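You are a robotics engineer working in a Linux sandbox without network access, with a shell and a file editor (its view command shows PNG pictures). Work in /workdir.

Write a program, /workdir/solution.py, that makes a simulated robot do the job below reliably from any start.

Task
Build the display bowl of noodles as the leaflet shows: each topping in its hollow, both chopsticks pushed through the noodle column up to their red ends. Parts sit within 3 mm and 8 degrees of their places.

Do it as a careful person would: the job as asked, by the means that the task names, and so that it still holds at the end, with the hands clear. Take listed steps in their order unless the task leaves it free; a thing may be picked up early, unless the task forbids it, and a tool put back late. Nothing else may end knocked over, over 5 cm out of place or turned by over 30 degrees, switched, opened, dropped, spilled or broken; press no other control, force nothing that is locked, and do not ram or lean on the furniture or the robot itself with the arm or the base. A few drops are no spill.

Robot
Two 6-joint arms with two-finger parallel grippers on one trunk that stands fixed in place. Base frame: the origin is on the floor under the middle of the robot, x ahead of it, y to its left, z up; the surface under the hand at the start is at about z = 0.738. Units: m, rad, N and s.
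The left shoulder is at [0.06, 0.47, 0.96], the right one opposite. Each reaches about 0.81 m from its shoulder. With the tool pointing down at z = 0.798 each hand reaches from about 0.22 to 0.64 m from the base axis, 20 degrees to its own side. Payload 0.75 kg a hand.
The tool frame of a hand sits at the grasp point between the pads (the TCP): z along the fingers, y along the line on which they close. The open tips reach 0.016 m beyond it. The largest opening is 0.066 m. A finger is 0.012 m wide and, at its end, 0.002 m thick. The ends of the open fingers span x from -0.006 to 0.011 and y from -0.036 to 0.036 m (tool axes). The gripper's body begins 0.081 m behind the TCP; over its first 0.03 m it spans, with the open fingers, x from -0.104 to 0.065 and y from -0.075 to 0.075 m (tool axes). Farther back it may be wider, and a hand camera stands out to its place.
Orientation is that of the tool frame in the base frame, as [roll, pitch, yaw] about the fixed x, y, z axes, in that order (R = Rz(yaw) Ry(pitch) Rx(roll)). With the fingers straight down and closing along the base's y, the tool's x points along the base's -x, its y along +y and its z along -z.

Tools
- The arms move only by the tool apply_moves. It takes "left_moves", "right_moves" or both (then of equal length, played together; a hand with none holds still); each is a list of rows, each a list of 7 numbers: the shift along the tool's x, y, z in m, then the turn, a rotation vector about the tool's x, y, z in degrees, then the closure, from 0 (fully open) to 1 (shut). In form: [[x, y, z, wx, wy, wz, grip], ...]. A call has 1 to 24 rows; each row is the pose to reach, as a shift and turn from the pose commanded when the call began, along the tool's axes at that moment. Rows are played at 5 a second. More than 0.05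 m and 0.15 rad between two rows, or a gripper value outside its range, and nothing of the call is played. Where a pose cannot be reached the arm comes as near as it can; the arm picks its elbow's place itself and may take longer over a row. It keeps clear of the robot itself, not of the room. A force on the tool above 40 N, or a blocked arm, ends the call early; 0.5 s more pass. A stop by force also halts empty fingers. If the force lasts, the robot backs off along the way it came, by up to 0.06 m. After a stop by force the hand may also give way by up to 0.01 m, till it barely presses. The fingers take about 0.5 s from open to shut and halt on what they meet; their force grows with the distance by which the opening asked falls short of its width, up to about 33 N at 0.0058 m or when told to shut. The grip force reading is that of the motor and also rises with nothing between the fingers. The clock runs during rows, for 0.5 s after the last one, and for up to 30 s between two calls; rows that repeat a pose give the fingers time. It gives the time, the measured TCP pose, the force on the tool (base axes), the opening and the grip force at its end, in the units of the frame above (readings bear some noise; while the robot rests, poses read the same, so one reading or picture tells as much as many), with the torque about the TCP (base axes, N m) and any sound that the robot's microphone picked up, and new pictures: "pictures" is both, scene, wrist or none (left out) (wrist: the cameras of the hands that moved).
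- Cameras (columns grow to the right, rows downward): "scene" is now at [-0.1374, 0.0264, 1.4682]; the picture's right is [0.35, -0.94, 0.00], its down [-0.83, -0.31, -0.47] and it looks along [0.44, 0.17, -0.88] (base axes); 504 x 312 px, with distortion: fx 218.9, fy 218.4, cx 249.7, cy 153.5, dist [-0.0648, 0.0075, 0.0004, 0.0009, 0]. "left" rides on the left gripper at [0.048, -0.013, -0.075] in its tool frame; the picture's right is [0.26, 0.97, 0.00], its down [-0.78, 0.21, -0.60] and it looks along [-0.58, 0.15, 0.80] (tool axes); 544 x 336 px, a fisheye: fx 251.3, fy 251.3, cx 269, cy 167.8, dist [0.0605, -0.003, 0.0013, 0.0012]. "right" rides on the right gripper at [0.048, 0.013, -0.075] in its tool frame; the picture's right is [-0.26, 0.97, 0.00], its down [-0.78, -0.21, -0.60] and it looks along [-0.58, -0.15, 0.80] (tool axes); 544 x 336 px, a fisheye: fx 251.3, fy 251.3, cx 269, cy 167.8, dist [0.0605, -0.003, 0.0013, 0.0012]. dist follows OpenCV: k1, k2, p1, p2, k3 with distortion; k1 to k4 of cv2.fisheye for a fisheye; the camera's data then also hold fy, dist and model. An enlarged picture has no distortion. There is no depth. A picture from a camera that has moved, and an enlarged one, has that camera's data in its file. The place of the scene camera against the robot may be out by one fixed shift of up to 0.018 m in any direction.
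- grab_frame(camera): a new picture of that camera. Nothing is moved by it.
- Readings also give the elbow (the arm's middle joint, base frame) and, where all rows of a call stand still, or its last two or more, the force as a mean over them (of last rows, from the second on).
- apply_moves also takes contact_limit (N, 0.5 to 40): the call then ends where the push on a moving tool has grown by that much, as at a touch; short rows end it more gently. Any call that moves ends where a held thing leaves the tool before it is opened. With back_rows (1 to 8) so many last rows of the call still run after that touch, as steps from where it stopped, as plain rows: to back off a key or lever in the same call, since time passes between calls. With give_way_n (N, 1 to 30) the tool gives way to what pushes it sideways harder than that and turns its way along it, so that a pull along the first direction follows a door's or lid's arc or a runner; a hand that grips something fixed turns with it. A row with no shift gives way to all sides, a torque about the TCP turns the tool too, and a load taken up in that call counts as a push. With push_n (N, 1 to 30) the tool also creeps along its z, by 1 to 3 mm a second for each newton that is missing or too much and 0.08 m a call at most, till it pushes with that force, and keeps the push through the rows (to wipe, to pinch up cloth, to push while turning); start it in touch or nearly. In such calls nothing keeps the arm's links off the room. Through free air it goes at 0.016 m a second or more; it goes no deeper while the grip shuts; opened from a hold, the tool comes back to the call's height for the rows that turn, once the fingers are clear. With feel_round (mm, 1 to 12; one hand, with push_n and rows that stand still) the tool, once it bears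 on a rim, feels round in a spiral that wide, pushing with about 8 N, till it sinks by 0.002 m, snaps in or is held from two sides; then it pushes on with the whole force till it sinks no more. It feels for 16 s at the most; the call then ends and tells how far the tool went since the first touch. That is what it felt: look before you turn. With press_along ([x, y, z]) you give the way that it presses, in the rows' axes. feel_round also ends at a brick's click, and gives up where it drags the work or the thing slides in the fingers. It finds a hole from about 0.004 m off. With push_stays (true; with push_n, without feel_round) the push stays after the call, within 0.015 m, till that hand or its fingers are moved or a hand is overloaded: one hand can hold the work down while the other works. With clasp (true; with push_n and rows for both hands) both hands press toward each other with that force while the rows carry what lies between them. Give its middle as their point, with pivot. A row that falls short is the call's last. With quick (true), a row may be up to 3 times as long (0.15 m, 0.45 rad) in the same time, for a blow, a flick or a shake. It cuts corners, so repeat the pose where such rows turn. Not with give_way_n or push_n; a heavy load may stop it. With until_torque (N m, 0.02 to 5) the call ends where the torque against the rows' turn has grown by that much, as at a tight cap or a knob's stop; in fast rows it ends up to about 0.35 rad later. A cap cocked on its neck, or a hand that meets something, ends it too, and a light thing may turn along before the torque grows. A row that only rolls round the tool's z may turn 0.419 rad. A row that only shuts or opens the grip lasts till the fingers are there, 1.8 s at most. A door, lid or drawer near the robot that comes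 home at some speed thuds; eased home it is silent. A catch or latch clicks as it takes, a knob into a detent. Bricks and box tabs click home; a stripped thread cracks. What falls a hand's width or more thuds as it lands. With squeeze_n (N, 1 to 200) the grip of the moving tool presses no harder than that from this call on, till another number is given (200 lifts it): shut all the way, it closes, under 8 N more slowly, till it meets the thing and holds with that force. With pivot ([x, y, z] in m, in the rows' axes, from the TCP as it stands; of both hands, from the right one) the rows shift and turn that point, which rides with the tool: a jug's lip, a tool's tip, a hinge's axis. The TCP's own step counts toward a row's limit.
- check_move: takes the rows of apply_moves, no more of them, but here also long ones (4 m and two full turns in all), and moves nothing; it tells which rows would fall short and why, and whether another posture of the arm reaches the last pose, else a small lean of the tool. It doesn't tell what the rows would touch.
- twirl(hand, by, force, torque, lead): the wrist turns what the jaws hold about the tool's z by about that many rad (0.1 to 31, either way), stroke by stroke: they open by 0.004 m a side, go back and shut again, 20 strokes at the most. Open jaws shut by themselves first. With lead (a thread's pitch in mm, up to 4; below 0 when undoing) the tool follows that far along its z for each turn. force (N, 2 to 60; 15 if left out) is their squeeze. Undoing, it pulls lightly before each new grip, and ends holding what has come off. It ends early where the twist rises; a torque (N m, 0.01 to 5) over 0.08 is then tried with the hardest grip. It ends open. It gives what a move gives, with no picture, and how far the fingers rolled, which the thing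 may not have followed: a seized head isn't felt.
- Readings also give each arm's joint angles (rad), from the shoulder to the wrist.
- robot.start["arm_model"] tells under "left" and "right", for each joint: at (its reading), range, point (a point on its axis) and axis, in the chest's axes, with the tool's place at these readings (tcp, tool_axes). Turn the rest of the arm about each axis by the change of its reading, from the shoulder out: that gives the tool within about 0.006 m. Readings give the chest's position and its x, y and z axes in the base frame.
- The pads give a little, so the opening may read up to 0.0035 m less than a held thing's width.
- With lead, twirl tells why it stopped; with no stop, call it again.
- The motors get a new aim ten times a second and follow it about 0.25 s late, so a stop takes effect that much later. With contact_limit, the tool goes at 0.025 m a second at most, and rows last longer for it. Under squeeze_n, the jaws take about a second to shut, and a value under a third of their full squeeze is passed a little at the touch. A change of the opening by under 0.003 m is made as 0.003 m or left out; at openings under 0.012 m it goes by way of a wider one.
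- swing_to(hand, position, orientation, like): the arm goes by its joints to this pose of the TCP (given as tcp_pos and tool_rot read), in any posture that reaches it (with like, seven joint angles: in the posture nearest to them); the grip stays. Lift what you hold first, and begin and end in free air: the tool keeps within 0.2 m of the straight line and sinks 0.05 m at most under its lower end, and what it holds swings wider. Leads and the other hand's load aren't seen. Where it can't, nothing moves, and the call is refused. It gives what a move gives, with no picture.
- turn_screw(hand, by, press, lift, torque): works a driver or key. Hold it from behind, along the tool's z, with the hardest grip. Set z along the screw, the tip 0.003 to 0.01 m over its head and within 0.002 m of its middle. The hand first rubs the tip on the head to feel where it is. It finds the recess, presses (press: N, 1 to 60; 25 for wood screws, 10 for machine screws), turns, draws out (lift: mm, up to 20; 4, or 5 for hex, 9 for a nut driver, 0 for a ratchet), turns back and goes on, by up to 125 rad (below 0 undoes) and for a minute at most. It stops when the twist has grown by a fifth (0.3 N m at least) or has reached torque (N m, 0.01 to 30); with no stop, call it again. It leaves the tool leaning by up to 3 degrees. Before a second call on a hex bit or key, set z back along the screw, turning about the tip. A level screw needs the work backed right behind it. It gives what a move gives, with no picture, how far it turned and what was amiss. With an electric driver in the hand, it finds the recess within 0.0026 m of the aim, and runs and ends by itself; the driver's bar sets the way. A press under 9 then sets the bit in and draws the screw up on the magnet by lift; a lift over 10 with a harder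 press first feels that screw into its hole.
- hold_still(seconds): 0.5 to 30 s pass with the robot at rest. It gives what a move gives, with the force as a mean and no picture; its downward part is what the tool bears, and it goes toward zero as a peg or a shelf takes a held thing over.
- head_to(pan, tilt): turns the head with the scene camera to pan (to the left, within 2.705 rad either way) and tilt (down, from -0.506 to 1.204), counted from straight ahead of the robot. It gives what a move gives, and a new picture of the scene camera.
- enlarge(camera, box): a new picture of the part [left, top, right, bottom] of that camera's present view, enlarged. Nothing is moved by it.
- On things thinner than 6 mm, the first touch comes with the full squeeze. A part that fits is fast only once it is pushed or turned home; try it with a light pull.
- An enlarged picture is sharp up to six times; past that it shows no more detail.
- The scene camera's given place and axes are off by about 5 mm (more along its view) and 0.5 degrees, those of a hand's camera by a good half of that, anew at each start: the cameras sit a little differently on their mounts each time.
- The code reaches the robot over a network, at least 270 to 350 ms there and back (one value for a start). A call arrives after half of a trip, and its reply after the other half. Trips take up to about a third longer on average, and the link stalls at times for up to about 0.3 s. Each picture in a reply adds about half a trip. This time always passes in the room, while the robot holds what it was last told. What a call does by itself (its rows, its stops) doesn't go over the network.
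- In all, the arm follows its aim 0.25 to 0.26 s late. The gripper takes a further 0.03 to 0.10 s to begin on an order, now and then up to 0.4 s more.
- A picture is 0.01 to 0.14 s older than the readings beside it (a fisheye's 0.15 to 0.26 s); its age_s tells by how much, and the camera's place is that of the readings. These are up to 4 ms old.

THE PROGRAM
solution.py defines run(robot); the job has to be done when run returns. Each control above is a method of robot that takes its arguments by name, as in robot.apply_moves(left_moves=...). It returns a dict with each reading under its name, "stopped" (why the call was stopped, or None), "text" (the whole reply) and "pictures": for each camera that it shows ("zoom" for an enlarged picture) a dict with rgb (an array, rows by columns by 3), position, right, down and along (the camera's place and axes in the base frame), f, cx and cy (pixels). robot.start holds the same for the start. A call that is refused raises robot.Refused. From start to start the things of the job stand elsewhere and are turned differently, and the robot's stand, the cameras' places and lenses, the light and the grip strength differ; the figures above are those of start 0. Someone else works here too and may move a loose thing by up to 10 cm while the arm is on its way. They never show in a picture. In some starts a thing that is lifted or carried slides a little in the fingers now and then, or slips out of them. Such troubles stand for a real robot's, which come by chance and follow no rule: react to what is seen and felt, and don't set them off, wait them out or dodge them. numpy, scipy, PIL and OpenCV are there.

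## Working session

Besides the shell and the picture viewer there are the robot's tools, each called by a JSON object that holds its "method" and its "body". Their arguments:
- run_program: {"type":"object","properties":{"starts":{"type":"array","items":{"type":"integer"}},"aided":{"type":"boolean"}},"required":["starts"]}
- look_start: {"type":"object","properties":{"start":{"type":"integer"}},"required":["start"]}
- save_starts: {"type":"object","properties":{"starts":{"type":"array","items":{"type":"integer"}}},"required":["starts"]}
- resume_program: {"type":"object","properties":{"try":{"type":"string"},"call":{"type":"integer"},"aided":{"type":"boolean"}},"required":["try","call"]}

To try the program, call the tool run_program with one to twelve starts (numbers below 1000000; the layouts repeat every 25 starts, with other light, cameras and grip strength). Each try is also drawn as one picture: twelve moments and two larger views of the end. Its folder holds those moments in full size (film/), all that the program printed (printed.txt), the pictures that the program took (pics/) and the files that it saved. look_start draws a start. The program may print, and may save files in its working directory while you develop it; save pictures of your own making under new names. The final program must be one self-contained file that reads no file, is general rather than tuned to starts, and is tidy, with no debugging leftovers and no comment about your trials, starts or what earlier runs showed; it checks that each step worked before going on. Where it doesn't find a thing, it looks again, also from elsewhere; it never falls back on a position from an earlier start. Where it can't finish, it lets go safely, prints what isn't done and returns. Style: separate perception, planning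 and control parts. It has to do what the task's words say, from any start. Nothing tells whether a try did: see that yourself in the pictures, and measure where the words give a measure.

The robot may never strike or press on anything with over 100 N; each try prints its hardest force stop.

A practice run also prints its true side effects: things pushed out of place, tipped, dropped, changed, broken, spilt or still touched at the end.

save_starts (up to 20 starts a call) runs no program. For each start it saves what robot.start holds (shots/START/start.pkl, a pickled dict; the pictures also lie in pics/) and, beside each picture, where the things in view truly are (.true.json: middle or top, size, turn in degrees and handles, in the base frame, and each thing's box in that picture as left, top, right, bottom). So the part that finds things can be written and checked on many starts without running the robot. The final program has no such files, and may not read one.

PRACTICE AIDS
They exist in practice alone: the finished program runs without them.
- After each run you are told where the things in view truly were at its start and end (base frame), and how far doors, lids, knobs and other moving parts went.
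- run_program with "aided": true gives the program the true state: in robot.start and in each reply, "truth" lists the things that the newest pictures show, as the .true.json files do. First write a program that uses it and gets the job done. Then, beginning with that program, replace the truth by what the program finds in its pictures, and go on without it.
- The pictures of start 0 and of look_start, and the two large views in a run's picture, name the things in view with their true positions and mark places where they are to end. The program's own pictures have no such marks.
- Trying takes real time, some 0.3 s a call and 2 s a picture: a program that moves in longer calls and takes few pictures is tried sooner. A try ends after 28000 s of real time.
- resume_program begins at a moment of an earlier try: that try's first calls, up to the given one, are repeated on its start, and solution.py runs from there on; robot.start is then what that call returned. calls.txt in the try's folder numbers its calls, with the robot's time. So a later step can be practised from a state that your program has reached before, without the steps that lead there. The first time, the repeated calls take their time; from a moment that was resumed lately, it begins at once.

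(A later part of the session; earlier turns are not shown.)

```bash
cd /workdir; cat src/42_transfers.py
```

```text
# ======================================================================================
# Planning: which hand takes a part, and how
# ======================================================================================

STEEPEST = np.cos(56 * DEG)


@dataclass
class Hold:
    """The tool's pose in a part's frame, the part's width between the fingers, and a cost.

    The give is how much narrower the part gets if it turns as the fingers shut.
    """
    tool: np.ndarray
    width: float
    cost: float = 0.0
    give: float = 0.0

    @property
    def is_steady(self):
        return self.give < 1.5 * MM

    def is_met_by(self, opening):
        """Whether fingers that have shut to an opening hold the part."""
        slack = min(3 * MM, self.width / 2)
        return -self.give - slack <= opening + 1 * MM - self.width <= slack


@dataclass
class Transfer:
    """A part's way to a goal, which is in a seat or else on the table.

    The bank is how the part is rolled over by the time that the fingers have shut on it.
    """
    side: str
    thing: Thing
    hold: Hold
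    bank: np.ndarray
    opening: float
    cost: float
    goal: np.ndarray = None
    seat: Seat = None

    @property
    def grasp(self):
        return self.thing.pose @ self.bank @ self.hold.tool

    @property
    def way(self):
        """The way along which the fingers come down on the part."""
        return way_out(self.grasp) if self.thing.leans or self.hold.width > 10 * MM else UP


@lru_cache(maxsize=None)
def holds_of(kind):
    holds = []
    for direction, half_turn, pitch in itertools.product(kind.grips, (0, np.pi), np.arange(-180, 180, 10) * DEG):
        across, by_its_ends = heading(direction), kind in (EGG, BAMBOO, SEAWEED) and direction == 0
        point = np.array([kind.grip_at[0], 0, kind.grip_at[1]])
        if kind in TOPPINGS:
            point[2] = point[2] + 4 * MM * abs(np.sin(pitch)) if np.cos(pitch) > STEEPEST else kind.height / 2
        elif by_its_ends:
            point[2] += 23 * MM
        spans = kind.outline @ across[:2] * MM
        point += across * ((spans.min() + spans.max()) / 2 - point @ across)
        rotation = about(2, direction + half_turn - np.pi / 2) @ about(1, np.pi + pitch)
        cost = by_its_ends * (8.0 if kind is SEAWEED else 1.5)
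        holds.append(Hold(pose_of(point, rotation) @ pose_of(-PAD), np.ptp(spans), cost))
    return holds


def makeshift_holds(thing):
    """Holds across a part in any direction and at any slope, also by the very ends of the fingers."""
    holds, directions = [], yaw_of(thing.pose) + np.arange(32) * np.pi / 16
    spans = (thing.corners - thing.middle) @ heading(directions).T
    widths, middles = np.ptp(spans, axis=0), heading(directions) * (spans.min(0) + spans.max(0))[:, None] / 2
    for k, pitch, back in itertools.product(range(32), np.arange(-54, 55, 3) * DEG, (0, 4)):
        rotation = about(2, directions[k] - np.pi / 2) @ about(1, np.pi + pitch)
        pad = thing.level @ pose_of(middles[k] + UP * 4 * MM * abs(np.sin(pitch)), rotation)
        cost = back / 3 + 2 * abs(np.sin(k * np.pi / 8)) * (thing.kind.grips == SQUARE_FLATS)
        holds.append(Hold(pad @ pose_of(-PAD - UP * back * MM), widths[k], cost, widths[k] - widths.min()))
    return holds


def banks_of(kind):
    """The rolls that leave a part the same or in which a thin one yields to the fingers, with each hold's cost."""
    grip, thin = pose_of(UP * kind.grip_at[1]), np.array([hold.width < 10 * MM for hold in holds_of(kind)])
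    angles = (0,) + (6, -6, 12, -12) * int(thin.any()) + (24, -24) * (kind is CHOPSTICK)
    banks = [turned_in_place(kind, np.eye(4), heading(0) * 2 * np.pi * k / kind.rolls)
             @ grip @ pose_of(rotation=about(0, angle * DEG)) @ inverse(grip)
             for k in range(kind.rolls) for angle in angles]
    costs = [np.where(thin | (angle == 0), abs(angle) / 2, np.inf) for angle in angles * kind.rolls]
    return np.array(banks), np.array(costs)


def faces_of(thing):
    """The poses in which a part can be put down: upright, and lying if it cannot stand or has fallen."""
    kind, up = thing.kind, thing.uprightness
    axes = kind.grips[:1] if kind in (EGG, BAMBOO, SEAWEED) else kind.grips
    on_its_side = kind is SEAWEED or kind is not CHOPSTICK and up < 0.9
    tilts = [heading(axis) * way * np.pi / 2 for axis in axes for way in (1, -1) if on_its_side]
    upright, upside_down = [np.zeros(3)] * (kind is not SEAWEED), [heading(0) * np.pi] * int(up < -0.5)
    return [lying(kind, tilt) for tilt in upright + tilts + upside_down]


def way_out(tool):
    """The steepest way in which open fingers slide off a part without brushing it."""
    return unit(UP - tool[:3, 1] * tool[2, 1])


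def release_opening(width):
    return max(width + 4 * MM, 13 * MM)


def posture_costs(model, tools):
    """How awkward tool poses are for an arm; infinite where it cannot take them."""
    joints = model.joints(tools)
    slack = np.minimum(joints - JOINT_LOW, JOINT_HIGH - joints)
    room = body_room(model.side, forward(model.side, joints))
    camera_down = -(tools[..., :3, :3] @ unit(PAD - model.mount[:3, 3]))[..., 2]
    costs = (np.clip(1 - slack / [0.3, 0.15, 0.5, 0.3, 0.25, 0.2], 0, 1) ** 2).sum(-1) * 3
    costs += 4 * (1 + tools[..., 2, 2]) + 3 * np.clip(0.85 - camera_down, 0, 1) + 0.3 * joints[..., 3] ** 2
    costs += np.maximum(2 - room / (10 * MM), 0) ** 2
    return np.where((slack.min(-1) > 0.02) & (room > -8 * MM), costs, np.inf)


def free_spots(scene, side, thing, count):
    """Spots with room for a part: handy for an arm, out of the bowl's way and apart from each other."""
    spots = np.array(list(itertools.product(np.arange(0.27, 0.62, 0.015), np.arange(-0.6, 0.61, 0.015))))
    scene = replace(scene, loose=[each for each in scene.loose if each is not thing])
    rooms = [inside_by(scene.top, spots)] + [each.distance(spots) for each in scene.loose]
    bowls_way = np.linspace(scene.bowl[:2, 3], bowl_goal(scene), 5)
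    rooms += [length(spots - middle) - BOWL_RADIUS - 30 * MM for middle in bowls_way]
    room = np.min(rooms, 0) - min(thing.kind.radius, 25 * MM)
    costs = np.clip(max(60 * MM, thing.kind.radius) - room, 0, None) / (12 * MM)
    costs += length(spots - thing.middle[:2]) / 0.25
    costs += ((length(spots - SHOULDER[side][:2]) - 0.39) / 0.08) ** 2 + np.where(room < 22 * MM, np.inf, 0)
    chosen = []
    while len(chosen) < count and np.isfinite(costs).any():
        chosen.append(spots[costs.argmin()])
        costs[length(spots - chosen[-1]) < 0.1] = np.inf
    return chosen


class Planner:
    """Weighs the ways of moving parts, in the scene as it is known when the planner is made."""
    FINGER_MARGINS = (6 * MM, 3.5 * MM, 1.5 * MM)
    TIGHTNESS = np.array([0.0, 0.7, 2.5, np.inf])
    SEAT_WEIGHT = 1.5
    DETOUR = 5.0
    SLANT = 12.0
    MISHAP = 3.0
    HIDDEN_FOOT = 2.0

    def __init__(self, scene, models):
        self.scene, self.models = scene, models
        self._reliefs = {}

    def reliefs(self, thing, middle):
        middle = np.round(middle[:2] / (20 * MM)) * 20 * MM
        key = (thing, *middle)
        if key not in self._reliefs:
            solids, floor = self.scene.solids([thing]), self.scene.table
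            self._reliefs[key] = [Relief(solids, floor, middle, 0.28, 4 * MM, 9 * MM)] + [
                Relief(solids, floor, middle, 0.09, 1 * MM, margin) for margin in self.FINGER_MARGINS]
        return self._reliefs[key]

    def costs(self, side, thing, poses, holds, openings, approach):
        """The cost of each of some holds of a part at each of some poses that lie at one spot."""
        tools = np.asarray(poses)[:, None] @ np.array([hold.tool for hold in holds])
        costs = np.full(tools.shape[:2], np.inf)
        sizes = np.round(np.asarray(openings) / MM).astype(int) * (tools[..., 2, 2] < -STEEPEST)
        for size in np.unique(sizes[sizes > 0]):
            chosen = tools[sizes == size]
            _, first, back = np.unique(np.round(chosen, 5) + 0.0, True, True, axis=0)
            costs[sizes == size] = self.tool_costs(side, thing, chosen[first], size, approach)[back.ravel()]
        return costs

    def tool_costs(self, side, thing, tools, opening_in_mm, approach):
        """How awkward and how tight tool poses at a part are."""
        model = self.models[side]
        costs = np.maximum(posture_costs(model, tools), 0.5 * posture_costs(model, shifted(tools, approach)))
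        costs += self.SLANT * tools[:, 2, 1] ** 2
        for tool in self.scene.mishaps:
            alike = (tools[:, :3, :3] * tool[:3, :3]).sum((1, 2)) > 1 + 2 * np.cos(15 * DEG)
            costs += self.MISHAP * (alike & (length(tools[:, :2, 3] - tool[:2, 3]) < 25 * MM))
        tools = tools[np.isfinite(costs)]
        if len(tools):
            coarse, *fine = self.reliefs(thing, (tools[:, :3, :3] @ PAD + tools[:, :3, 3]).mean(0))
            touching = sum(relief.lift(tools, fingertip_points(opening_in_mm)) > -1.5 * MM for relief in fine)
            low = np.clip(coarse.lift(tools, hand_points(side, opening_in_mm)) / (12 * MM) + 1.4, 0, None)
            costs[np.isfinite(costs)] += self.TIGHTNESS[touching] + np.where(low < 1, low, np.inf)
        return costs

    def pick_costs(self, side, thing, poses, holds):
        """The cost of each of some holds of a part at each of some poses, and how far to open for it.

        A part that lies low is taken a little higher, with the fingertips on the floor.
        """
        lies = Thing(thing.kind, poses[0])
        floor = self.scene.bowl[2, 3] if self.scene.over_noodles(lies) else self.scene.table
        thickness = np.ptp(np.maximum(lies.corners[:, 2], floor))
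        poses = shifted(np.asarray(poses), UP * np.clip(8 * MM - thickness / 2, 0, 4.5 * MM))
        wide, narrow = ([min(hold.width + more, FULL_OPENING) for hold in holds] for more in (16 * MM, 9 * MM))
        roomy, tight = (self.costs(side, thing, poses, holds, each, UP * lies.hover) for each in (wide, narrow))
        return np.minimum(roomy, tight + 1) + [hold.cost for hold in holds], np.where(roomy < tight + 1, wide, narrow)

    def seat_costs(self, side, thing, seat):
        """The poses in which a part fills a seat, and the cost of each hold at each of them."""
        home, holds = self.scene.host_of(seat) @ seat.home, holds_of(seat.kind)
        poses = [home @ flat_pose(0, 0, 0, k * 2 * np.pi / seat.kind.turns) for k in range(seat.kind.turns)]
        approach = home[:3, :3] @ seat.way * (seat.depth + 20 * MM)
        costs = self.costs(side, thing, poses, holds, [release_opening(hold.width) for hold in holds], approach)
        cameras = np.array([hold.tool for hold in holds]) @ self.models[side].mount
        in_sight = (unit(seat.lead - cameras[:, :3, 3]) * cameras[:, :3, 2]).sum(1) > np.cos(31 * DEG)
        if seat.kind is CHOPSTICK:
            in_sight &= cameras[:, :3, 2] @ -seat.way > 0.85
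        if seat.kind is COLUMN:
            costs += self.HIDDEN_FOOT * (inside_by(COLUMN.outline * MM, cameras[:, :3, 3]) > -15 * MM)
        return poses, self.SEAT_WEIGHT * np.where(in_sight, costs, np.inf)

    def transfers(self, thing, seats, sides=SIDES):
        """The ways of taking a part to one of some seats or, with none given, aside; the best first.

        Where no hold suits both ends, or only a makeshift one takes it, the part is put
        down on the way to be taken anew.
        """
        starts = list(filter(None, (self.picks(side, thing) for side in sides)))
        if not starts:
            starts, seats = filter(None, (self.makeshift_picks(side, thing) for side in sides)), []
        return sorted((way for picks in starts for way in self.completed(picks, seats)), key=lambda way: way.cost)

    def picks(self, side, thing):
        """For each proper hold of a part, a transfer that has no goal yet; none if the hand cannot take the part."""
        holds, (banks, bank_costs) = holds_of(thing.kind), banks_of(thing.kind)
        costs, openings = self.pick_costs(side, thing, thing.pose @ banks, holds)
        costs += bank_costs
        return [Transfer(side, thing, holds[k], banks[best], openings[best, k], costs[best, k])
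                for k, best in enumerate(costs.argmin(0))] if np.isfinite(costs).any() else []

    def makeshift_picks(self, side, thing):
        """The best few transfers, without a goal yet, in which a hand takes a free part by a makeshift hold."""
        if not thing.kind.stands_free:
            return []
        holds = makeshift_holds(thing)
        (costs,), (openings,) = self.pick_costs(side, thing, [thing.pose], holds)
        return [Transfer(side, thing, holds[k], np.eye(4), openings[k], costs[k])
                for k in np.argsort(costs)[:12] if np.isfinite(costs[k])]

    def completed(self, picks, seats):
        """The transfers that go on from one hand's picks of a part to one of some seats, or to a stop."""
        side, thing, holds = picks[0].side, picks[0].thing, [pick.hold for pick in picks]
        first = np.array([pick.cost for pick in picks])
        ends = [(seat, *self.seat_costs(side, thing, seat)) for seat in seats]
        onward = np.min([costs.min(0) for _, _, costs in ends] or [np.zeros(len(holds))], 0)
        if not seats or (first + onward).min() > first.min() + onward.min() + self.DETOUR:
            ends += [(None, *end) for end in self.stops(side, thing, holds, onward)]
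        return [replace(picks[k], cost=first[k] + costs[:, k].min(), goal=poses[costs[:, k].argmin()], seat=seat)
                for seat, poses, costs in ends for k in np.flatnonzero(np.isfinite(first + costs.min(0)))]

    def ways_to(self, seat):
        """For each part that can fill a seat, its best way there."""
        parts = [thing for thing in self.scene.loose if thing.kind is seat.kind]
        return [way for thing in parts for way in self.transfers(thing, [seat])[:1]]

    def stops(self, side, thing, holds, onward):
        """Poses on the table, and the cost of each of some holds there with that of the best way onward."""
        kind, scene, stops = thing.kind, self.scene, []
        spots = free_spots(scene, side, thing, 2 if thing.uprightness > 0.9 else 4)
        for spot, face in itertools.product(spots, faces_of(thing)):
            poses = np.array([flat_pose(*spot, scene.table, k * np.pi / 8) @ face for k in range(16)])
            poses = poses[self.reliefs(thing, spot)[0].lift(poses, kind.shape.skin) < 1 * MM]
            if len(poses):
                stops.append((poses, self.pick_costs(side, thing, poses, holds)[0]))
        for _ in range(3):
            ends = [(poses, costs + (costs + onward).min(1, keepdims=True) + self.DETOUR) for poses, costs in stops]
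            onward = np.min([onward] + [costs.min(0) for _, costs in ends], 0)
        return ends


def blockers(scene, models, thing):
    """The parts that have to go before a hand can take a part: as few as can be, and rather the handy ones."""
    def is_free(gone):
        planner = Planner(replace(scene, loose=[each for each in scene.loose if each not in gone]), models)
        return any(planner.picks(side, thing) or planner.makeshift_picks(side, thing) for side in SIDES)

    parts = [each for each in scene.loose
             if each is not thing and each.kind in KINDS and each.distance(thing.middle) < 0.25]
    if not is_free(parts):
        return []
    for part in sorted(parts, key=lambda each: each.kind in TOPPINGS):
        if is_free([each for each in parts if each is not part]):
            parts.remove(part)
    return parts


def next_seat(scene, models):
    """Of the seats that are due, the one that would be hardest to fill last."""
    def hardship(seat):
        others = {each: each.home for each in seats if each is not seat}
        ways = Planner(replace(scene, seated={**scene.seated, **others}), models).ways_to(seat)
        lacking = len(scene.open_seats([seat.kind])) - len(ways)
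        return scene.missing(seat.kind) <= 0, lacking, max([0] + [way.cost for way in ways])

    seats = scene.due_seats()
    return seats[0] if len(seats) == 1 else max(seats, key=hardship)
```

```bash
cd /workdir; cat src/55_hands.py
```

```text
# ======================================================================================
# Control: both hands, guided by their cameras
# ======================================================================================

STILL_BOWL_ERROR = [0.6 * MM] * 3 + [0.2 * DEG] * 3
BOWL_ERROR = [2 * MM, 2 * MM, 0.6 * MM, 0.2 * DEG, 0.2 * DEG, 1 * DEG]
PART_ERROR = [2 * MM, 2 * MM, 2 * MM, 1.5 * DEG, 1.5 * DEG, 1e3]


class Hands:
    """Takes, puts down and seats parts, and keeps the scene and the arms' models up to date."""

    def __init__(self, robot):
        self.arms = {side: Arm(robot, side) for side in SIDES}
        self.models = {side: arm.model for side, arm in self.arms.items()}
        self.eyes = {side: HandEye(robot, arm) for side, arm in self.arms.items()}
        self.head = Head(robot)
        self.scene = self.head.first_look()
        self.calibration = Calibration(self.models, self.head.pose[:3, 3])
        self.side = SIDES[0]
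        self.held = self.hold = self.origin = None

    @property
    def arm(self):
        return self.arms[self.side]

    @property
    def eye(self):
        return self.eyes[self.side]

    @property
    def part(self):
        """The pose of the held part."""
        return self.arm.tool @ self.held.pose

    def carrying(self, pose):
        """The tool's pose at which the held part has a pose."""
        return pose @ inverse(self.held.pose)

    def use(self, side):
        """Goes on with a hand, once the other one is out of the way."""
        if side != self.side:
            self.park()
        self.side = side

    def park(self):
        if not self.arm.parked:
            self.travel(park_pose(self.side), 25 * MM)
            self.arm.parked = True

    def travel(self, goal, margin=14 * MM):
        """Takes the hand over all obstacles to a goal."""
        arm, size = self.arm, round(self.arm.opening / MM)
        points = [hand_points(self.side, size), fingertip_points(size)[::5]]
        if self.held is not None:
            points.append(moved(self.held.pose, self.held.kind.shape.skin))
        relief = table_relief(self.scene, margin)
        arm.follow(travel_path(arm.model, arm.joints, goal, relief, np.vstack(points), margin + 10 * MM))

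    def calibrate(self, side):
        """Looks at the bowl from several sides to learn an arm's errors."""
        self.use(side)
        self.calibration.forget(side)
        eye, scene, bowl = self.eye, self.scene, self.scene.bowl
        fingers_found, sightings = False, 0
        for goal in varied_viewpoints(self.arm.model, table_relief(scene, 35 * MM), bowl[:3, 3], 8):
            self.travel(goal, 45 * MM)
            fingers_found = fingers_found or eye.find_fingers()
            view = eye.look(moved(bowl, at_height(ring(NOODLE_RADIUS), 0)))
            fit = eye.find_bowl(view, self.head.noodles, scene, 25 * MM if sightings else 45 * MM)
            if fit is None:
                continue
            self.sight(view, fit.pose, bowl, STILL_BOWL_ERROR)
            sightings += 1
            if fingers_found and sightings >= 4 and length((fit.pose - bowl)[:3, 3]) < 5 * MM:
                break
        else:
            raise Trouble(f'the {side} camera does not show the bowl and the fingers')
        self.park()
        self.head.find_bowl(scene)
        if apart(bowl, scene.bowl, NOODLE_RADIUS) > 2 * MM:
            raise Trouble('the bowl has moved')

    def sight(self, view, seen, known, error):
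        """Lets a sighting improve the arm's model; gives what was seen as the new model has it."""
        sighting = self.eye.sighting(view, seen, known, error)
        self.calibration.add(sighting)
        view.pose = self.arm.model.camera(sighting.joints)
        return view.pose @ sighting.in_camera

    def tour(self, target, count=1):
        """Brings the hand that sees a target best to so many viewpoints, one by one."""
        side, tools = viewpoints_around(self.models, table_relief(self.scene, 25 * MM), target, count)
        for tool in tools:
            self.use(side)
            self.arm.open_to(FULL_OPENING)
            self.travel(tool, 30 * MM)
            yield self.eye

    def inspect(self, target):
        """Looks from near what lies on the table around an unseen spot; gives the charts of it."""
        scene, charts = self.scene, []
        for view in [eye.look(target + at_height(ring(0.13), 0)) for eye in self.tour(target)]:
            with suppress(Trouble):
                charts.append(TableMap(view, scene.table, scene.top, scene.solids(), from_near=True))
                update_scene(scene, charts[-1])
        shown = np.any([chart.shows(scene.unseen, scene.solids()) for chart in charts], 0)
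        scene.unseen = scene.unseen[length(scene.unseen - target) > np.where(shown, PATCH_RADIUS, 25 * MM)]
        return charts

    def examine(self, suspect):
        """Looks from three sides whether a part is where it is suspected, and how it lies."""
        scene, reach = self.scene, min(suspect.kind.shape.radius, 45 * MM) + 30 * MM
        scene.loose = [thing for thing in scene.loose if thing is not suspect] + [suspect]
        around = np.vstack([bounds(suspect.kind.shape, suspect.pose, 20 * MM),
                            suspect.middle + at_height(ring(reach), 0)])
        views = [eye.look(around) for eye in self.tour(suspect.middle, 3)]
        fit = find_fallen(views, suspect, scene) if views else Fit(suspect.pose, 0.0)
        if fit.support > 0.55:
            sunk = scene.table - Thing(suspect.kind, fit.pose).corners[:, 2].min()
            suspect.pose = shifted(fit.pose, UP * max(sunk, 0))
        else:
            scene.loose.remove(suspect)
            scene.cleared.append(suspect)

    def approach(self, transfer):
        """Brings a hand over a part and finds exactly how the part lies."""
        self.use(transfer.side)
        thing = transfer.thing
        self.arm.open_to(transfer.opening)
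        self.travel(shifted(transfer.grasp, transfer.way * thing.hover))
        view = self.eye.look(bounds(thing.kind.shape, thing.pose, 14 * MM))
        fit = self.eye.find_lying(view, thing, self.scene, 16 * MM)
        if fit.support < 0.5:
            self.scene.doubtful.append(thing)
            raise Trouble(f'the {thing.kind.name} is not where it was')
        seen = self.sight(view, fit.pose @ thing.level, pose_of(thing.middle), PART_ERROR)
        thing.pose = shifted(seen, UP * (thing.middle[2] - seen[2, 3]) / 2) @ inverse(thing.level)
        if not thing.leans:
            thing.pose = thing.turned(lean_of(thing.pose))

    def pick(self, transfer):
        """Takes hold of the part that the hand is over."""
        arm, scene, thing, grasp = self.arm, self.scene, transfer.thing, transfer.grasp
        above = shifted(grasp, transfer.way * (thing.hover - 12 * MM))
        arm.open_to(transfer.opening)
        if length(turn_vector(grasp @ inverse(arm.tool))) > 15 * DEG:
            self.travel(above)
        arm.settle(above, PAD, 2 * MM, 15 * MM)
        floor = Relief(scene.solids([thing]), scene.table, grasp[:3, 3], 0.07, 1 * MM, 0)
        lift = np.clip(floor.lift(grasp, fingertip_points(round(transfer.opening / MM))) - 1 * MM, 0, 4 * MM)
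        if not arm.lower_to(shifted(grasp, UP * lift), transfer.way):
            raise Trouble(f'the fingers met something at the {thing.kind.name}')
        short = (inverse(grasp) @ arm.tool)[:3, 3] * [1, 0, 1]
        arm.shut()
        if not transfer.hold.is_met_by(arm.opening):
            raise Trouble(f'the fingers did not get the {thing.kind.name}')
        scene.loose.remove(thing)
        self.held = Thing(thing.kind, inverse(transfer.hold.tool @ pose_of(short)))
        self.hold, self.origin = transfer.hold, thing.pose @ transfer.bank

    def look_at_held(self, *around):
        """A view of the part in the fingers, and of some points around it."""
        kind = self.held.kind
        near = np.minimum(kind.shape.corners, [kind.grip_at[0] + 50 * MM, np.inf, kind.grip_at[1] + 12 * MM])
        corners = box_corners(near.min(0) - 5 * MM, near.max(0) + 5 * MM)
        return self.eye.look(np.vstack([moved(self.part, corners), *around]))

    def find_held(self, views):
        """Notes how the part sits in the fingers."""
        part = Thing(self.held.kind, self.part)
        fit = self.eye.find_held(views, part.kind, part.pose, 4 * MM, self.scene.screen(part))
        if fit.support < 0.35:
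            raise Trouble(f'the {part.kind.name} does not show in the fingers')
        self.held.pose = inverse(self.arm.tool) @ fit.pose

    def bowl_in(self, view, things):
        """The bowl's pose as a view of the hand's camera, or else a wider one, shows it past some things."""
        fit = self.eye.find_bowl(view, self.head.noodles, self.scene, 3.5 * MM, things, True)
        if fit is None:
            view = self.eye.look(moved(self.scene.bowl, at_height(ring(NOODLE_RADIUS), 0)))
        for reach in (3.5 * MM, 10 * MM, 30 * MM):
            fit = fit or self.eye.find_bowl(view, self.head.noodles, self.scene, reach, things, True)
        if fit is None:
            raise Trouble('the bowl is not where it was')
        return fit.pose

    def surface_around(self, pose):
        return np.r_[pose[:2, 3], self.scene.bowl[2, 3]] + at_height(ring(55 * MM), 0)

    def let_go(self):
        """Opens the fingers and lifts them clear; gives the part as it was left."""
        arm = self.arm
        arm.relax()
        thing, self.held = Thing(self.held.kind, self.part), None
        arm.open_to(release_opening(arm.opening + 1 * MM))
        arm.line([shifted(arm.tool, way_out(arm.tool) * (thing.hover - 5 * MM))])
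        return thing

    def put_down(self, goal):
        """Sets the held part down; one that may have turned in the fingers is still to be looked at."""
        self.travel(self.carrying(shifted(goal, UP * 20 * MM)))
        if self.hold.is_steady:
            with suppress(Trouble):
                self.find_held([self.look_at_held()])
        self.arm.settle(self.carrying(shifted(goal, UP * 16 * MM)), self.held.pose[:3, 3], 1 * MM, 3 * MM, 3)
        self.arm.line([self.carrying(shifted(goal, UP * z * MM)) for z in (6, -3)], 0.2, free=False)
        thing = self.let_go()
        thing.pose = shifted(goal, (thing.pose - goal)[:3, 3] * [1, 1, 0])
        self.scene.loose.append(thing)
        if not self.hold.is_steady:
            self.scene.doubtful.append(thing)

    def free(self):
        """Puts back what the hand still holds, and parks it with its fingers open."""
        arm = self.arm
        arm.relax()
        if self.held and arm.opening > 1.5 * MM:
            with suppress(Trouble):
                self.put_down(self.origin)
        if self.held:
            self.scene.lost[self.held.kind], self.held = self.part[:3, 3], None
        if arm.grip == 1:
            arm.open_to(release_opening(arm.opening + 4 * MM))
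        self.park()

    def look_at_hollow(self, seat):
        """Finds the held part and the bowl under it; gives the pose of the hollow's mouth."""
        scene = self.scene
        view = self.look_at_held(self.surface_around(self.part))
        self.find_held([view])
        bowl = self.bowl_in(view, [Thing(seat.kind, self.part)])
        if apart(bowl, scene.bowl, NOODLE_RADIUS) < 3 * MM:
            bowl = self.sight(view, bowl, scene.bowl, BOWL_ERROR)
        else:
            scene.move_bowl(bowl)
        return replace(scene, bowl=bowl).host_of(seat) @ seat.mouth

    def feel_edge(self, mouth):
        """Sets the held part on its hollow's edge; gives the mouth, moved along the line of sight to that height."""
        arm, edge = self.arm, mouth @ pose_of(np.array([3.5, 3.5, 0]) * MM)
        arm.line([self.carrying(shifted(edge, UP * 7 * MM))], 0.3)
        arm.press([self.carrying(shifted(edge, UP * z * MM)) for z in (4, 1, -1.5, -3.5, -3.5)])
        height, sight = (self.part - mouth)[2, 3], (arm.model.camera(arm.joints) - self.part)[:3, 3]
        arm.line([self.carrying(shifted(edge, UP * 8 * MM))], 0.3)
        return shifted(mouth, sight / max(sight[2], 0.6 * length(sight)) * np.clip(height, -1 * MM, 4 * MM))

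    def enter(self, seat, mouth, attempt):
        """Tries to work the held part into a hollow's mouth; tells whether it sank."""
        arm = self.arm
        outward = unit((mouth[:3, 3] - SHOULDER[self.side]) * [1, 1, 0]) @ mouth[:3, :3]
        first, *others = [self.carrying(mouth @ pose) for pose in entry_poses(seat, outward, attempt)]
        arm.line([first], 0.3)
        arm.settle(first, self.held.pose[:3, 3], 0.8 * MM, 1.5 * MM, 3)
        arm.press(others)
        return (inverse(mouth) @ self.part)[2, 3] < (-2.5 if attempt else -3.8) * MM

    def insert(self, seat, goal):
        """Puts the held part into its hollow, and lets go."""
        arm = self.arm
        turned = inverse(self.scene.host_of(seat) @ seat.home) @ goal
        self.travel(self.carrying(shifted(goal, UP * (seat.depth + 22 * MM))))
        for attempt in range(6):
            mouth = self.look_at_hollow(seat) @ turned
            if attempt:
                mouth = self.feel_edge(mouth)
            if self.enter(seat, mouth, attempt):
                break
            arm.line([shifted(arm.tool, UP * 12 * MM)])
        else:
            raise Trouble(f'the {seat.kind.name} does not go in')
        if seat.depth > 6 * MM:
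            arm.line([self.carrying(mouth @ pose_of(-UP * (seat.depth + 5 * MM)))], 0.1, free=False)
        self.let_go()
        self.confirm(seat, self.scene.host_of(seat) @ seat.home @ turned)

    def look_in_bowl(self, thing):
        """A view of a thing in the bowl, with the camera placed by the noodles that it shows."""
        view = self.eye.look(np.vstack([bounds(thing.kind.shape, thing.pose, 5 * MM), self.surface_around(thing.pose)]))
        view.pose = self.scene.bowl @ inverse(self.bowl_in(view, [])) @ view.pose
        return view

    def confirm(self, seat, home):
        """Looks from two sides whether a part sits in its hollow; notes how it sits or else where it lies."""
        scene, arm = self.scene, self.arm
        thing = Thing(seat.kind, home)
        scene.seated.pop(seat, None)
        scene.loose.append(thing)
        views = [self.look_in_bowl(thing)]
        self.travel(second_viewpoint(arm.model, table_relief(scene, 10 * MM), arm.tool, thing.middle), 8 * MM)
        views.append(self.look_in_bowl(thing))
        fit = find_seated(views, seat, home, scene.screen(thing)).unless(find_askew(views, thing, scene.screen(thing)))
        thing.pose = fit.pose
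        if fit.support < 0.45 or not seat.holds(inverse(home) @ fit.pose):
            raise Trouble(f'the {seat.kind.name} does not sit in its hollow')
        scene.loose.remove(thing)
        scene.seated[seat] = inverse(scene.bowl) @ fit.pose

    def watch_column(self, seat):
        """The head's view of the column and a chopstick, and the column's pose in it."""
        arm, scene = self.arm, self.scene
        sticks = [Thing(CHOPSTICK, self.part)] if self.held else []
        column, hand = scene.host_of(seat), fingers(arm.opening) + hand_body(self.side)
        points = [bounds(COLUMN.shape, column, 8 * MM), bounds(CHOPSTICK.shape, column @ seat.home, 12 * MM)]
        view = self.head.look(np.vstack(points), [(solid, arm.tool) for solid in hand])
        if not self.head.track_bowl(view, scene, scene.bowl, 15 * MM, sticks):
            raise Trouble('the bowl is not where it was')
        scene.seated[SOCKET] = inverse(scene.bowl) @ find_column(view, scene, sticks)
        return view, scene.host_of(seat)

    def look_at_hole(self, seat):
        """Finds the held chopstick and its hole, which the fingers hide from the hand's camera but not from the head.

        Gives the column's home and its pose, both as the hand has them.
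        """
        near = self.look_at_held()
        bowl = self.bowl_in(near, [Thing(CHOPSTICK, self.part)])
        far, column = self.watch_column(seat)
        change = bowl @ inverse(self.scene.bowl)
        far.pose = change @ far.pose
        self.find_held([near, far])
        return bowl @ SOCKET.home, change @ column

    def probe(self, seat, home, attempt):
        """Tries to bring the held chopstick's tip into its hole."""
        arm, tip = self.arm, moved(self.held.pose, seat.lead)
        before, inside, lower = (self.carrying(home @ pose) for pose in probing_poses(seat, attempt))
        for goal, slack in ((before, 1.5 * MM), (inside, 1 * MM)):
            arm.line([goal], 0.2)
            arm.settle(goal, tip, 1.2 * slack, 1.5 * MM, 3)
        arm.line([lower], 0.04, free=False)

    def feed(self, seat):
        """Works the held chopstick into its hole and on through it, with a look after each step."""
        deepest, stalls, attempts = -np.inf, 0, itertools.count()
        while stalls < 9:
            home, column = self.look_at_hole(seat)
            depth = seat.depth_of(inverse(column) @ self.part)
            if depth > seat.depth - 0.8 * MM:
                return
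            deepest, stalls = max(depth, deepest), (stalls + 1) * (depth < deepest + 2 * MM)
            if depth > 1.5 * MM:
                poses = threading_poses(seat, depth, stalls)
                self.arm.line([self.carrying(home @ pose) for pose in poses], 0.12, free=False)
            else:
                self.probe(seat, home, next(attempts))
        raise Trouble('the chopstick does not go in')

    def thread(self, seat):
        """Pushes the held chopstick through the column and lets go, unless the hole would not bear it."""
        column = self.scene.host_of(seat)
        if not is_threaded(seat, column, self.part):
            self.travel(self.carrying(column @ seat.at(-25 * MM)))
            self.arm.line([self.carrying(column @ seat.at(-8 * MM))], 0.3)
        try:
            self.feed(seat)
        except Trouble:
            depth = seat.depth_of(inverse(self.scene.host_of(seat)) @ self.part)
            if depth < 22 * MM:
                upright = self.scene.bowl @ SOCKET.home
                self.arm.line([self.carrying(upright @ seat.at(each)) for each in (depth, -25 * MM)], 0.12, free=False)
                raise
        self.let_go()
        self.park()
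        self.confirm_threaded(seat)

    def confirm_threaded(self, seat):
        """Looks whether a chopstick is in up to its red end; notes how it sits or else where it lies."""
        scene = self.scene
        view, column = self.watch_column(seat)
        scene.seated.pop(seat, None)
        fit = find_threaded(view, scene, column @ seat.home)
        if fit.support < 0.45:
            scene.lost[CHOPSTICK] = fit.pose[:3, 3]
            raise Trouble('the chopstick is not in the column')
        if seat.depth_of(inverse(column) @ fit.pose) < seat.depth - 1.3 * MM:
            scene.loose.append(Thing(CHOPSTICK, fit.pose))
            raise Trouble('the chopstick is not in up to its red end')
        scene.seated[seat] = inverse(scene.bowl) @ fit.pose

    def check_seats(self):
        """Looks whether the parts still sit in their places: with the head, and in doubt with a hand."""
        scene = self.scene
        self.park()
        view = self.head.find_bowl(scene)
        for seat in [seat for seat in SEATS if seat in scene.seated]:
            if seat.kind is CHOPSTICK:
                self.park()
                self.confirm_threaded(seat)
            elif not shows_seated(view, scene, seat):
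                home = scene.host_of(seat) @ seat.home
                for _ in self.tour(moved(home, seat.kind.shape.middle)):
                    self.confirm(seat, home @ seat.turn_of(inverse(home) @ scene.bowl @ scene.seated[seat]))

    def drag(self, stroke):
        """Takes the bowl by its rim and draws it along a stroke."""
        self.use(stroke.side)
        arm, tools = self.arm, stroke.poses @ stroke.tool
        arm.open_to(RIM_OPENING)
        self.travel(shifted(tools[0], UP * 35 * MM))
        if not arm.lower_to(tools[0]):
            raise Trouble('the fingers met something at the rim')
        arm.shut()
        if abs(arm.opening - RIM_WIDTH) > 5 * MM:
            raise Trouble('the fingers did not get the rim')
        self.scene.move_bowl(stroke.poses[-1])
        arm.line(tools[1:], 0.45, free=False)
        arm.relax()
        arm.open_to(RIM_OPENING)
        arm.line([shifted(arm.tool, UP * 35 * MM)])
```

```bash
cd /workdir; cat src/60_job.py src/90_run.py src/50_arm.py
```

```text
# ======================================================================================
# The job
# ======================================================================================

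class Job:
    """Goes through the leaflet's steps, and sorts out what goes wrong on the way."""
    PATIENCE = 6

    def __init__(self, robot):
        self.hands = Hands(robot)
        self.scene = self.hands.scene
        self.in_doubt = True
        self.charts = []
        self.bowl_brought_to = None

    def planner(self):
        return Planner(self.scene, self.hands.models)

    def build(self):
        for side in SIDES:
            self.persist(self.hands.calibrate, side)
        for _ in range(3 * len(SEATS)):
            if self.persist(self.advance):
                return
        raise Trouble('the parts do not stay in their places')

    def persist(self, action, *arguments):
        """Tries an action until it works, and takes stock after each trouble."""
        for left in reversed(range(self.PATIENCE)):
            try:
                if self.in_doubt:
                    self.take_stock()
                return action(*arguments)
            except Trouble as trouble:
                if not left:
                    raise
                print(f'Looking again: {trouble}.')
                self.scene.mishaps.append(self.hands.arm.tool)
                self.in_doubt = True

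    def take_stock(self):
        self.hands.free()
        self.charts = [self.hands.head.survey(self.scene)]
        self.in_doubt = False

    def advance(self):
        """Takes the next step or, with none left, checks all parts; tells whether the job is done."""
        scene = self.scene
        if self.charts and SOCKET in scene.seated:
            self.hands.check_seats()
        self.search()
        if not scene.open_seats():
            self.hands.check_seats()
            return True
        if self.bowl_brought_to is None or apart(scene.bowl, self.bowl_brought_to, NOODLE_RADIUS) > 25 * MM:
            self.bowl_brought_to = None if self.bring_bowl() else scene.bowl
        elif not self.take_stray():
            seat = next_seat(scene, self.hands.models)
            if seat is SOCKET:
                self.hands.check_seats()
            self.fill(seat)
        return False

    def search(self):
        """Once stock is taken, looks from near at what may be a missing part, and where the head could not see."""
        scene, hands = self.scene, self.hands
        for _ in range(40 if self.charts else 0):
            self.settle_doubts()
            kinds = [kind for kind in KINDS if scene.missing(kind) > 0]
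            if not kinds:
                break
            score, suspect = likeliest_suspect(self.charts, scene, hands.head.noodles, kinds)
            chance, spot = likeliest_unseen(scene, kinds)
            if max(score, chance) < 0.1:
                break
            if score > chance:
                hands.examine(suspect)
            else:
                self.charts[1:] = hands.inspect(spot)
        self.charts = []

    def settle_doubts(self):
        scene = self.scene
        while scene.doubtful:
            thing = scene.doubtful[0]
            if thing in scene.loose:
                scene.lost.setdefault(thing.kind, thing.middle)
                self.hands.examine(thing)
            del scene.doubtful[0]

    def take_stray(self):
        """Takes a part to its place, or else aside, that lies astray in the bowl, is cramped or cramps one.

        Tells whether it did.
        """
        scene, planner = self.scene, self.planner()
        cramped = [thing for thing in scene.loose if thing in scene.cramped]
        cramping = [each for part in cramped for each in blockers(scene, planner.models, part)]
        for thing in scene.strays() + cramped + cramping:
            for seats in ([seat for seat in scene.due_seats() if seat.kind is thing.kind], []):
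                for way in planner.transfers(thing, seats)[:1]:
                    self.bowl_brought_to = None
                    self.move(way, seats)
                    return True
        return False

    def bring_bowl(self):
        """Clears a part from the bowl's way, or else draws the bowl a stroke nearer; tells whether it did either."""
        scene, hands = self.scene, self.hands
        goal = bowl_goal(scene)
        if bowl_misses(scene.bowl, goal) < 1:
            return False
        for thing in in_bowls_way(scene, goal):
            for way in self.planner().transfers(thing, [])[:1]:
                self.move(way, [])
                return True
        stroke = next_stroke(scene, hands.models, goal)
        if stroke:
            hands.drag(stroke)
            hands.park()
            hands.head.find_bowl(scene)
        return stroke is not None

    def fill(self, seat):
        scene = self.scene
        for _ in range(6):
            ways = self.planner().ways_to(seat)
            if not ways:
                parts = [thing for thing in scene.loose if thing.kind is seat.kind]
                scene.doubtful += [thing for thing in parts if scene.cramped.count(thing) > 1]
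                scene.cramped, scene.cleared, self.bowl_brought_to = scene.cramped + parts, [], None
                why = 'cannot be taken as it lies' if parts else 'is not to be found'
                raise Trouble(f'the {seat.kind.name} {why}')
            self.move(min(ways, key=lambda way: way.cost), [seat])
            if seat in scene.seated:
                return
        raise Trouble(f'no hold of the {seat.kind.name} suits its place')

    def move(self, transfer, seats):
        """Carries out a transfer, which is planned anew once the hand has seen the part from near."""
        hands = self.hands
        hands.approach(transfer)
        ways = self.planner().transfers(transfer.thing, seats, [transfer.side])
        if not ways:
            raise Trouble(f'the {transfer.thing.kind.name} cannot be taken as it lies')
        back = inverse(hands.arm.tool)
        transfer = min(ways, key=lambda way: way.cost + length(turn_vector(back @ way.grasp)))
        hands.pick(transfer)
        if transfer.seat is None:
            hands.put_down(transfer.goal)
            self.settle_doubts()
        elif transfer.seat.kind is CHOPSTICK:
            hands.thread(transfer.seat)
        else:
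            hands.insert(transfer.seat, transfer.goal)
def run(robot):
    job = None
    try:
        job = Job(robot)
        job.build()
        print('Done: all parts sit in their places.')
    except (Trouble, robot.Refused) as trouble:
        left = ', '.join(seat.kind.name for seat in (job.scene.open_seats() if job else SEATS))
        print(f'Stopped: {trouble}.')
        print(f'Not done: {left or "the last check"}.')
    finally:
        if job:
            with suppress(Trouble):
                job.hands.free()
# ======================================================================================
# Control: one arm
# ======================================================================================

def lag(side, joints, ways):
    """How far the joints stay from their aim after moving the given ways, each from -1 to 1."""
    lever = weight_levers(side, joints)[..., 1:2]
    sag = np.array([0, 2, 8, 0, 0, 0]) + lever * [0, 51.5, 0, 0, 0, 0]
    friction = np.array([3, 5, 7, 4, 4, 4]) + lever * [0, 23.5, 0, 0, 0, 0]
    return (sag - ways * friction) / 1000


def park_pose(side):
    return tool_pose([0.25, -0.55 * MIRROR[side], 1.05], 0)


class Arm:
    """Moves an arm along paths of joint angles, ahead of its friction and sag."""
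    ROW_SHIFT, ROW_TURN, ROWS = 32 * MM, 0.13, 24

    def __init__(self, robot, side):
        self.robot, self.side = robot, side
        self.model = ArmModel(side, inverse(read_tool(robot.start, side)) @ told_pose(robot.start['pictures'][side]))
        self.grip = 0.0
        self.ways = np.zeros(6)
        self.read(robot.start)
        self.aim = self.wish = self.joints
        pose = park_pose(side)
        try:
            self.read(robot.swing_to(hand=side, position=pose[:3, 3].tolist(),
                                     orientation=Rotation.from_matrix(pose[:3, :3]).as_euler('xyz').tolist()))
            self.aim, self.wish = backward(side, pose), self.joints
        except robot.Refused:
            self.line([pose], 1.0)
        self.parked = True

    def read(self, reply):
        self.joints = backward(self.side, read_tool(reply, self.side))
        self.opening = reply[self.side + '_gripper_width']

    @property
    def tool(self):
        return self.model.tool(self.joints)

    def rows(self, aims):
        steps = inverse(forward(self.side, self.aim)) @ forward(self.side, aims)
        return np.c_[steps[:, :3, 3], turn_vector(steps) / DEG, np.full(len(aims), self.grip)].tolist()

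    def play(self, aims):
        """Plays aims for the joints as rows; gives what cut them short, if anything did."""
        try:
            reply = self.robot.apply_moves(**{self.side + '_moves': self.rows(np.array(aims))}, pictures='none')
        except self.robot.Refused as refusal:
            raise Trouble(str(refusal)) from refusal
        self.read(reply)
        self.aim = aims[-1]
        cut = reply['stopped'] or next((key for key in reply if 'out of reach' in key), None)
        if cut:
            self.aim = self.wish = self.joints
            self.ways = np.zeros(6)
        return cut

    def follow(self, path, speed=1.0, free=True):
        """Moves along a path; in free air, where the joints come to rest tells where their aim is."""
        self.parked = False
        path = np.vstack([self.joints if free else self.wish, path])
        tools = forward(self.side, path)
        steps = inverse(tools[:-1]) @ tools[1:]
        sizes = np.maximum(length(steps[:, :3, 3]) / self.ROW_SHIFT, length(turn_vector(steps)) / self.ROW_TURN)
        run = np.r_[0, np.cumsum(sizes / speed + 1e-9)]
        ends = np.linspace(0, run[-1], int(run[-1] / (self.ROWS - 5)) + 2)
        for begin, end in zip(ends, ends[1:]):
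            count = int(np.ceil(end - begin)) + 2 * (end - begin > 0.5)
            pace = np.minimum(np.minimum(np.arange(count) + 1, count - np.arange(count)), 2.5)
            marks = np.r_[begin, begin + (end - begin) * np.cumsum(pace) / pace.sum()]
            self.trace(np.array([np.interp(marks, run, angles) for angles in path.T]).T)
        if free:
            self.aim = self.aim + 0.8 * (self.joints - self.wish) * (np.abs(self.ways) == 1)

    def trace(self, points):
        """Moves from the first of some joint angles through the others, one to a row."""
        aims = []
        for before, point in zip(points, points[1:]):
            self.ways = np.clip(self.ways + (point - before) / 0.0008, -1, 1)
            aims.append(point - lag(self.side, point, self.ways))
        self.wish = points[-1]
        aims = self.spaced(aims)
        for first in range(0, len(aims), self.ROWS):
            cut = self.play(aims[first:first + self.ROWS])
            if cut:
                raise Trouble(cut)

    def spaced(self, aims):
        """Aims with more of them put in where two lie too far apart for a row."""
        spaced = [self.aim]
        for aim in aims:
            step = step_between(*forward(self.side, [spaced[-1], aim]))
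            count = int(max(length(step[:3]) / 0.048, length(step[3:]) / 0.145)) + 1
            spaced += list(np.linspace(spaced[-1], aim, count + 1)[1:])
        return spaced[1:]

    def line(self, goals, speed=0.5, free=True):
        """Moves the tool in straight lines through goals."""
        goals = [self.tool if free else self.model.tool(self.wish)] + list(goals)
        tools = [blend(a, b, share) for a, b in zip(goals, goals[1:]) for share in np.linspace(0, 1, 9)[1:]]
        self.follow(self.model.joints(np.array(tools)), speed, free)

    def settle(self, goal, point, across=0.5 * MM, height=1.5 * MM, tries=4):
        """Brings a point that rides with the tool to where the goal has it.

        The wrist makes the last correction across, as its steps are the finest.
        """
        for _ in range(tries):
            miss = moved(goal, point) - moved(self.tool, point)
            if length(miss[:2]) < across and abs(miss[2]) < height:
                return
            joints = self.model.joints(goal)
            if abs(miss[2]) < height and length(miss[:2]) < 3 * MM:
                joints = self.by_wrist(goal, point)
            self.follow([np.where(np.abs(joints - self.joints) > 0.001, joints, self.joints)])

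    def lower_to(self, goal, way=UP):
        """Lowers the fingers to a goal, the last bit by itself; tells whether they got there."""
        for height, slack in ((13 * MM, 14 * MM), (0, 6.5 * MM)):
            stage = shifted(goal, way * height)
            self.line([stage], 0.3)
            if length(moved(self.tool, PAD) - moved(stage, PAD)) > slack:
                return False
        self.settle(goal, PAD, 1.2 * MM, 1.5 * MM, 3)
        return True

    def by_wrist(self, goal, point):
        """The joint angles at which the wrist alone has brought a point over its place."""
        def misses(wrist):
            tool = self.model.tool(np.r_[self.joints[:3], wrist])
            across = (moved(tool, point) - moved(goal, point))[:2]
            return np.r_[across / MM, turn_vector(tool @ inverse(goal)) / (2 * DEG)]

        return np.r_[self.joints[:3], least_squares(misses, self.joints[3:]).x]

    def press(self, goals):
        """Aims the tool at goals, one to a row, while it may touch something."""
        self.trace(np.vstack([self.wish, self.model.joints(np.array(goals))]))

    def relax(self):
        """Takes the aim back to where the joints are."""
        self.wish, self.ways = self.joints, np.zeros(6)
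        self.play(self.spaced([self.wish - lag(self.side, self.wish, self.ways)]))

    def open_to(self, opening):
        grip = float(np.clip(1 - opening / FULL_OPENING, 0, 1))
        if abs(grip - self.grip) > 0.03:
            self.grip = grip
            self.play([self.aim] * 2)

    def shut(self):
        self.grip = 1.0
        self.play([self.aim] * 3)
```

```bash
cd /workdir; sed -n 180,204p runs/040_start70/trace.txt | sed 's/   */ /g' | cut -c1-220; ls runs/040_start70 | head -30; ls runs/040_start70 | grep -E "v04[6-9]|v050|snap" | tr '\n' ' '; sed -n 470,500p runs/040_start70/calls.txt | cut -c1-200
```

```text
[432] bowl (131, '(0.5 0.3 -0.2 0.0 0.0 0.6)')
[436] enter 0 True (-0.2 0.8 -4.5 0.3 0.1 0.2) [5.9, -5.8, 12.0]
[436] let go (-65.0 61.1 -4.6) [5.9, -5.8, 12.0]
[440] bowl (122, '(0.4 0.1 -0.9 -0.1 0.1 0.6)')
[442] bowl (102, '(0.3 -0.1 -0.5 0.1 0.2 0.5)')
[442] seated mushroom 0.86 (0.1 0.6 0.5 0.1 -0.0 0.2)
[442] askew 0.86 (0.1 0.6 0.6 0.2 -0.1 0.2)
Looking again: the butter cube cannot be taken as it lies.
[447] head bowl [354.59 25.46] -79.6
[456] missing [] 978 [384, 268]
[456] MOVE chopstick right (607.0 -123.1) [] t=994.2 [384, 184]
[460] standing chopstick 0.91 (-0.9 0.0 -1.5 -0.6 -0.0 0.0)
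[466] picked chopstick w 6.8 cost 6.1 pitch 20 bank 0 None
[466] put down (485.0 -405.0 760.7) tilt 0
[468] held 0.91 (-0.4 -0.6 -3.9 -1.1 0.2 -0.1)
[472] let go (447.8 47.4 -69.5) [-10.1, -0.8, 5.0]
[475] MOVE butter cube right (620.4 -21.1) [15] t=1038.6 [384, 187]
[478] standing butter cube 0.85 (-0.6 -1.3 -0.5 0.0 -0.0 -4.0)
Looking again: the fingers did not get the butter cube.
[492] head bowl [354.58 25.45] -79.6
[501] missing [] 979 [384, 378]
[501] EXAMINE butter cube (689.2 -17.8 764.8) [384, 378]
[508] fallen 0.74 tilt 1 lean 1 (689.4 -12.8 768.5) low 3.7 views 3 cpu 29
Looking again: the butter cube cannot be taken as it lies.
[512] head bowl [354.58 25.45] -79.6
calls.txt
d0018_chart.pkl
d0048_chart.pkl
d0053_stand.pkl
d0063_held.pkl
d0101_stand.pkl
d0114_chart.pkl
d0123_fallen.pkl
d0127_stand.pkl
d0134_held.pkl
d0141_held.pkl
d0155_seated.pkl
d0159_stand.pkl
d0180_fallen.pkl
d0184_stand.pkl
d0193_held.pkl
d0200_held.pkl
d0214_seated.pkl
d0219_stand.pkl
d0224_held.pkl
d0235_seated.pkl
d0238_stand.pkl
d0246_held.pkl
d0255_seated.pkl
d0260_stand.pkl
d0267_held.pkl
d0278_seated.pkl
d0281_stand.pkl
d0288_held.pkl
d0297_stand.pkl
snap101.pkl snap1013.pkl snap1032.pkl snap1051.pkl snap1070.pkl snap1089.pkl snap1108.pkl snap1127.pkl snap123.pkl snap155.pkl snap180.pkl snap214.pkl snap235.pkl snap255.pkl snap278.pkl snap293.pkl snap313.pkl snap334.pkl snap352.pkl snap374.pkl snap395.pkl snap419.pkl snap442.pkl snap456.pkl snap475.pkl snap48.pkl snap486.pkl snap508.pkl snap521.pkl snap533.pkl snap551.pkl snap573.pkl snap593.pkl snap612.pkl snap631.pkl snap650.pkl snap669.pkl snap688.pkl snap7.pkl snap707.pkl snap726.pkl snap745.pkl snap764.pkl snap783.pkl snap802.pkl snap821.pkl snap840.pkl snap859.pkl snap878.pkl snap897.pkl snap916.pkl snap935.pkl snap954.pkl snap974.pkl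 snap98.pkl snap994.pkl v0460_stand.jpg v0468_held0.jpg v0478_stand.jpg v0501_chart.jpg v0508_fallen0.jpg v0508_fallen1.jpg v0508_fallen2.jpg 470 1030.6 s apply_moves
471 1031.8 s apply_moves
472 1033.7 s apply_moves
473 1034.8 s apply_moves
474 1036.7 s apply_moves
475 1038.6 s apply_moves
476 1041.4 s apply_moves
477 1045.6 s apply_moves
478 1046.0 s enlarge
479 1050.7 s apply_moves
480 1054.6 s apply_moves
481 1056.3 s apply_moves
482 1058.1 s apply_moves
483 1059.2 s apply_moves
484 1060.4 s apply_moves
485 1061.7 s apply_moves
486 1063.3 s apply_moves
487 1064.5 s apply_moves
488 1066.9 s apply_moves
489 1070.9 s apply_moves
490 1074.8 s apply_moves
491 1075.4 s grab_frame
492 1076.1 s enlarge
493 1077.8 s enlarge
494 1078.3 s enlarge
495 1078.9 s enlarge
496 1079.5 s enlarge
497 1080.0 s enlarge
498 1080.8 s enlarge
499 1081.5 s enlarge
500 1082.2 s enlarge
```

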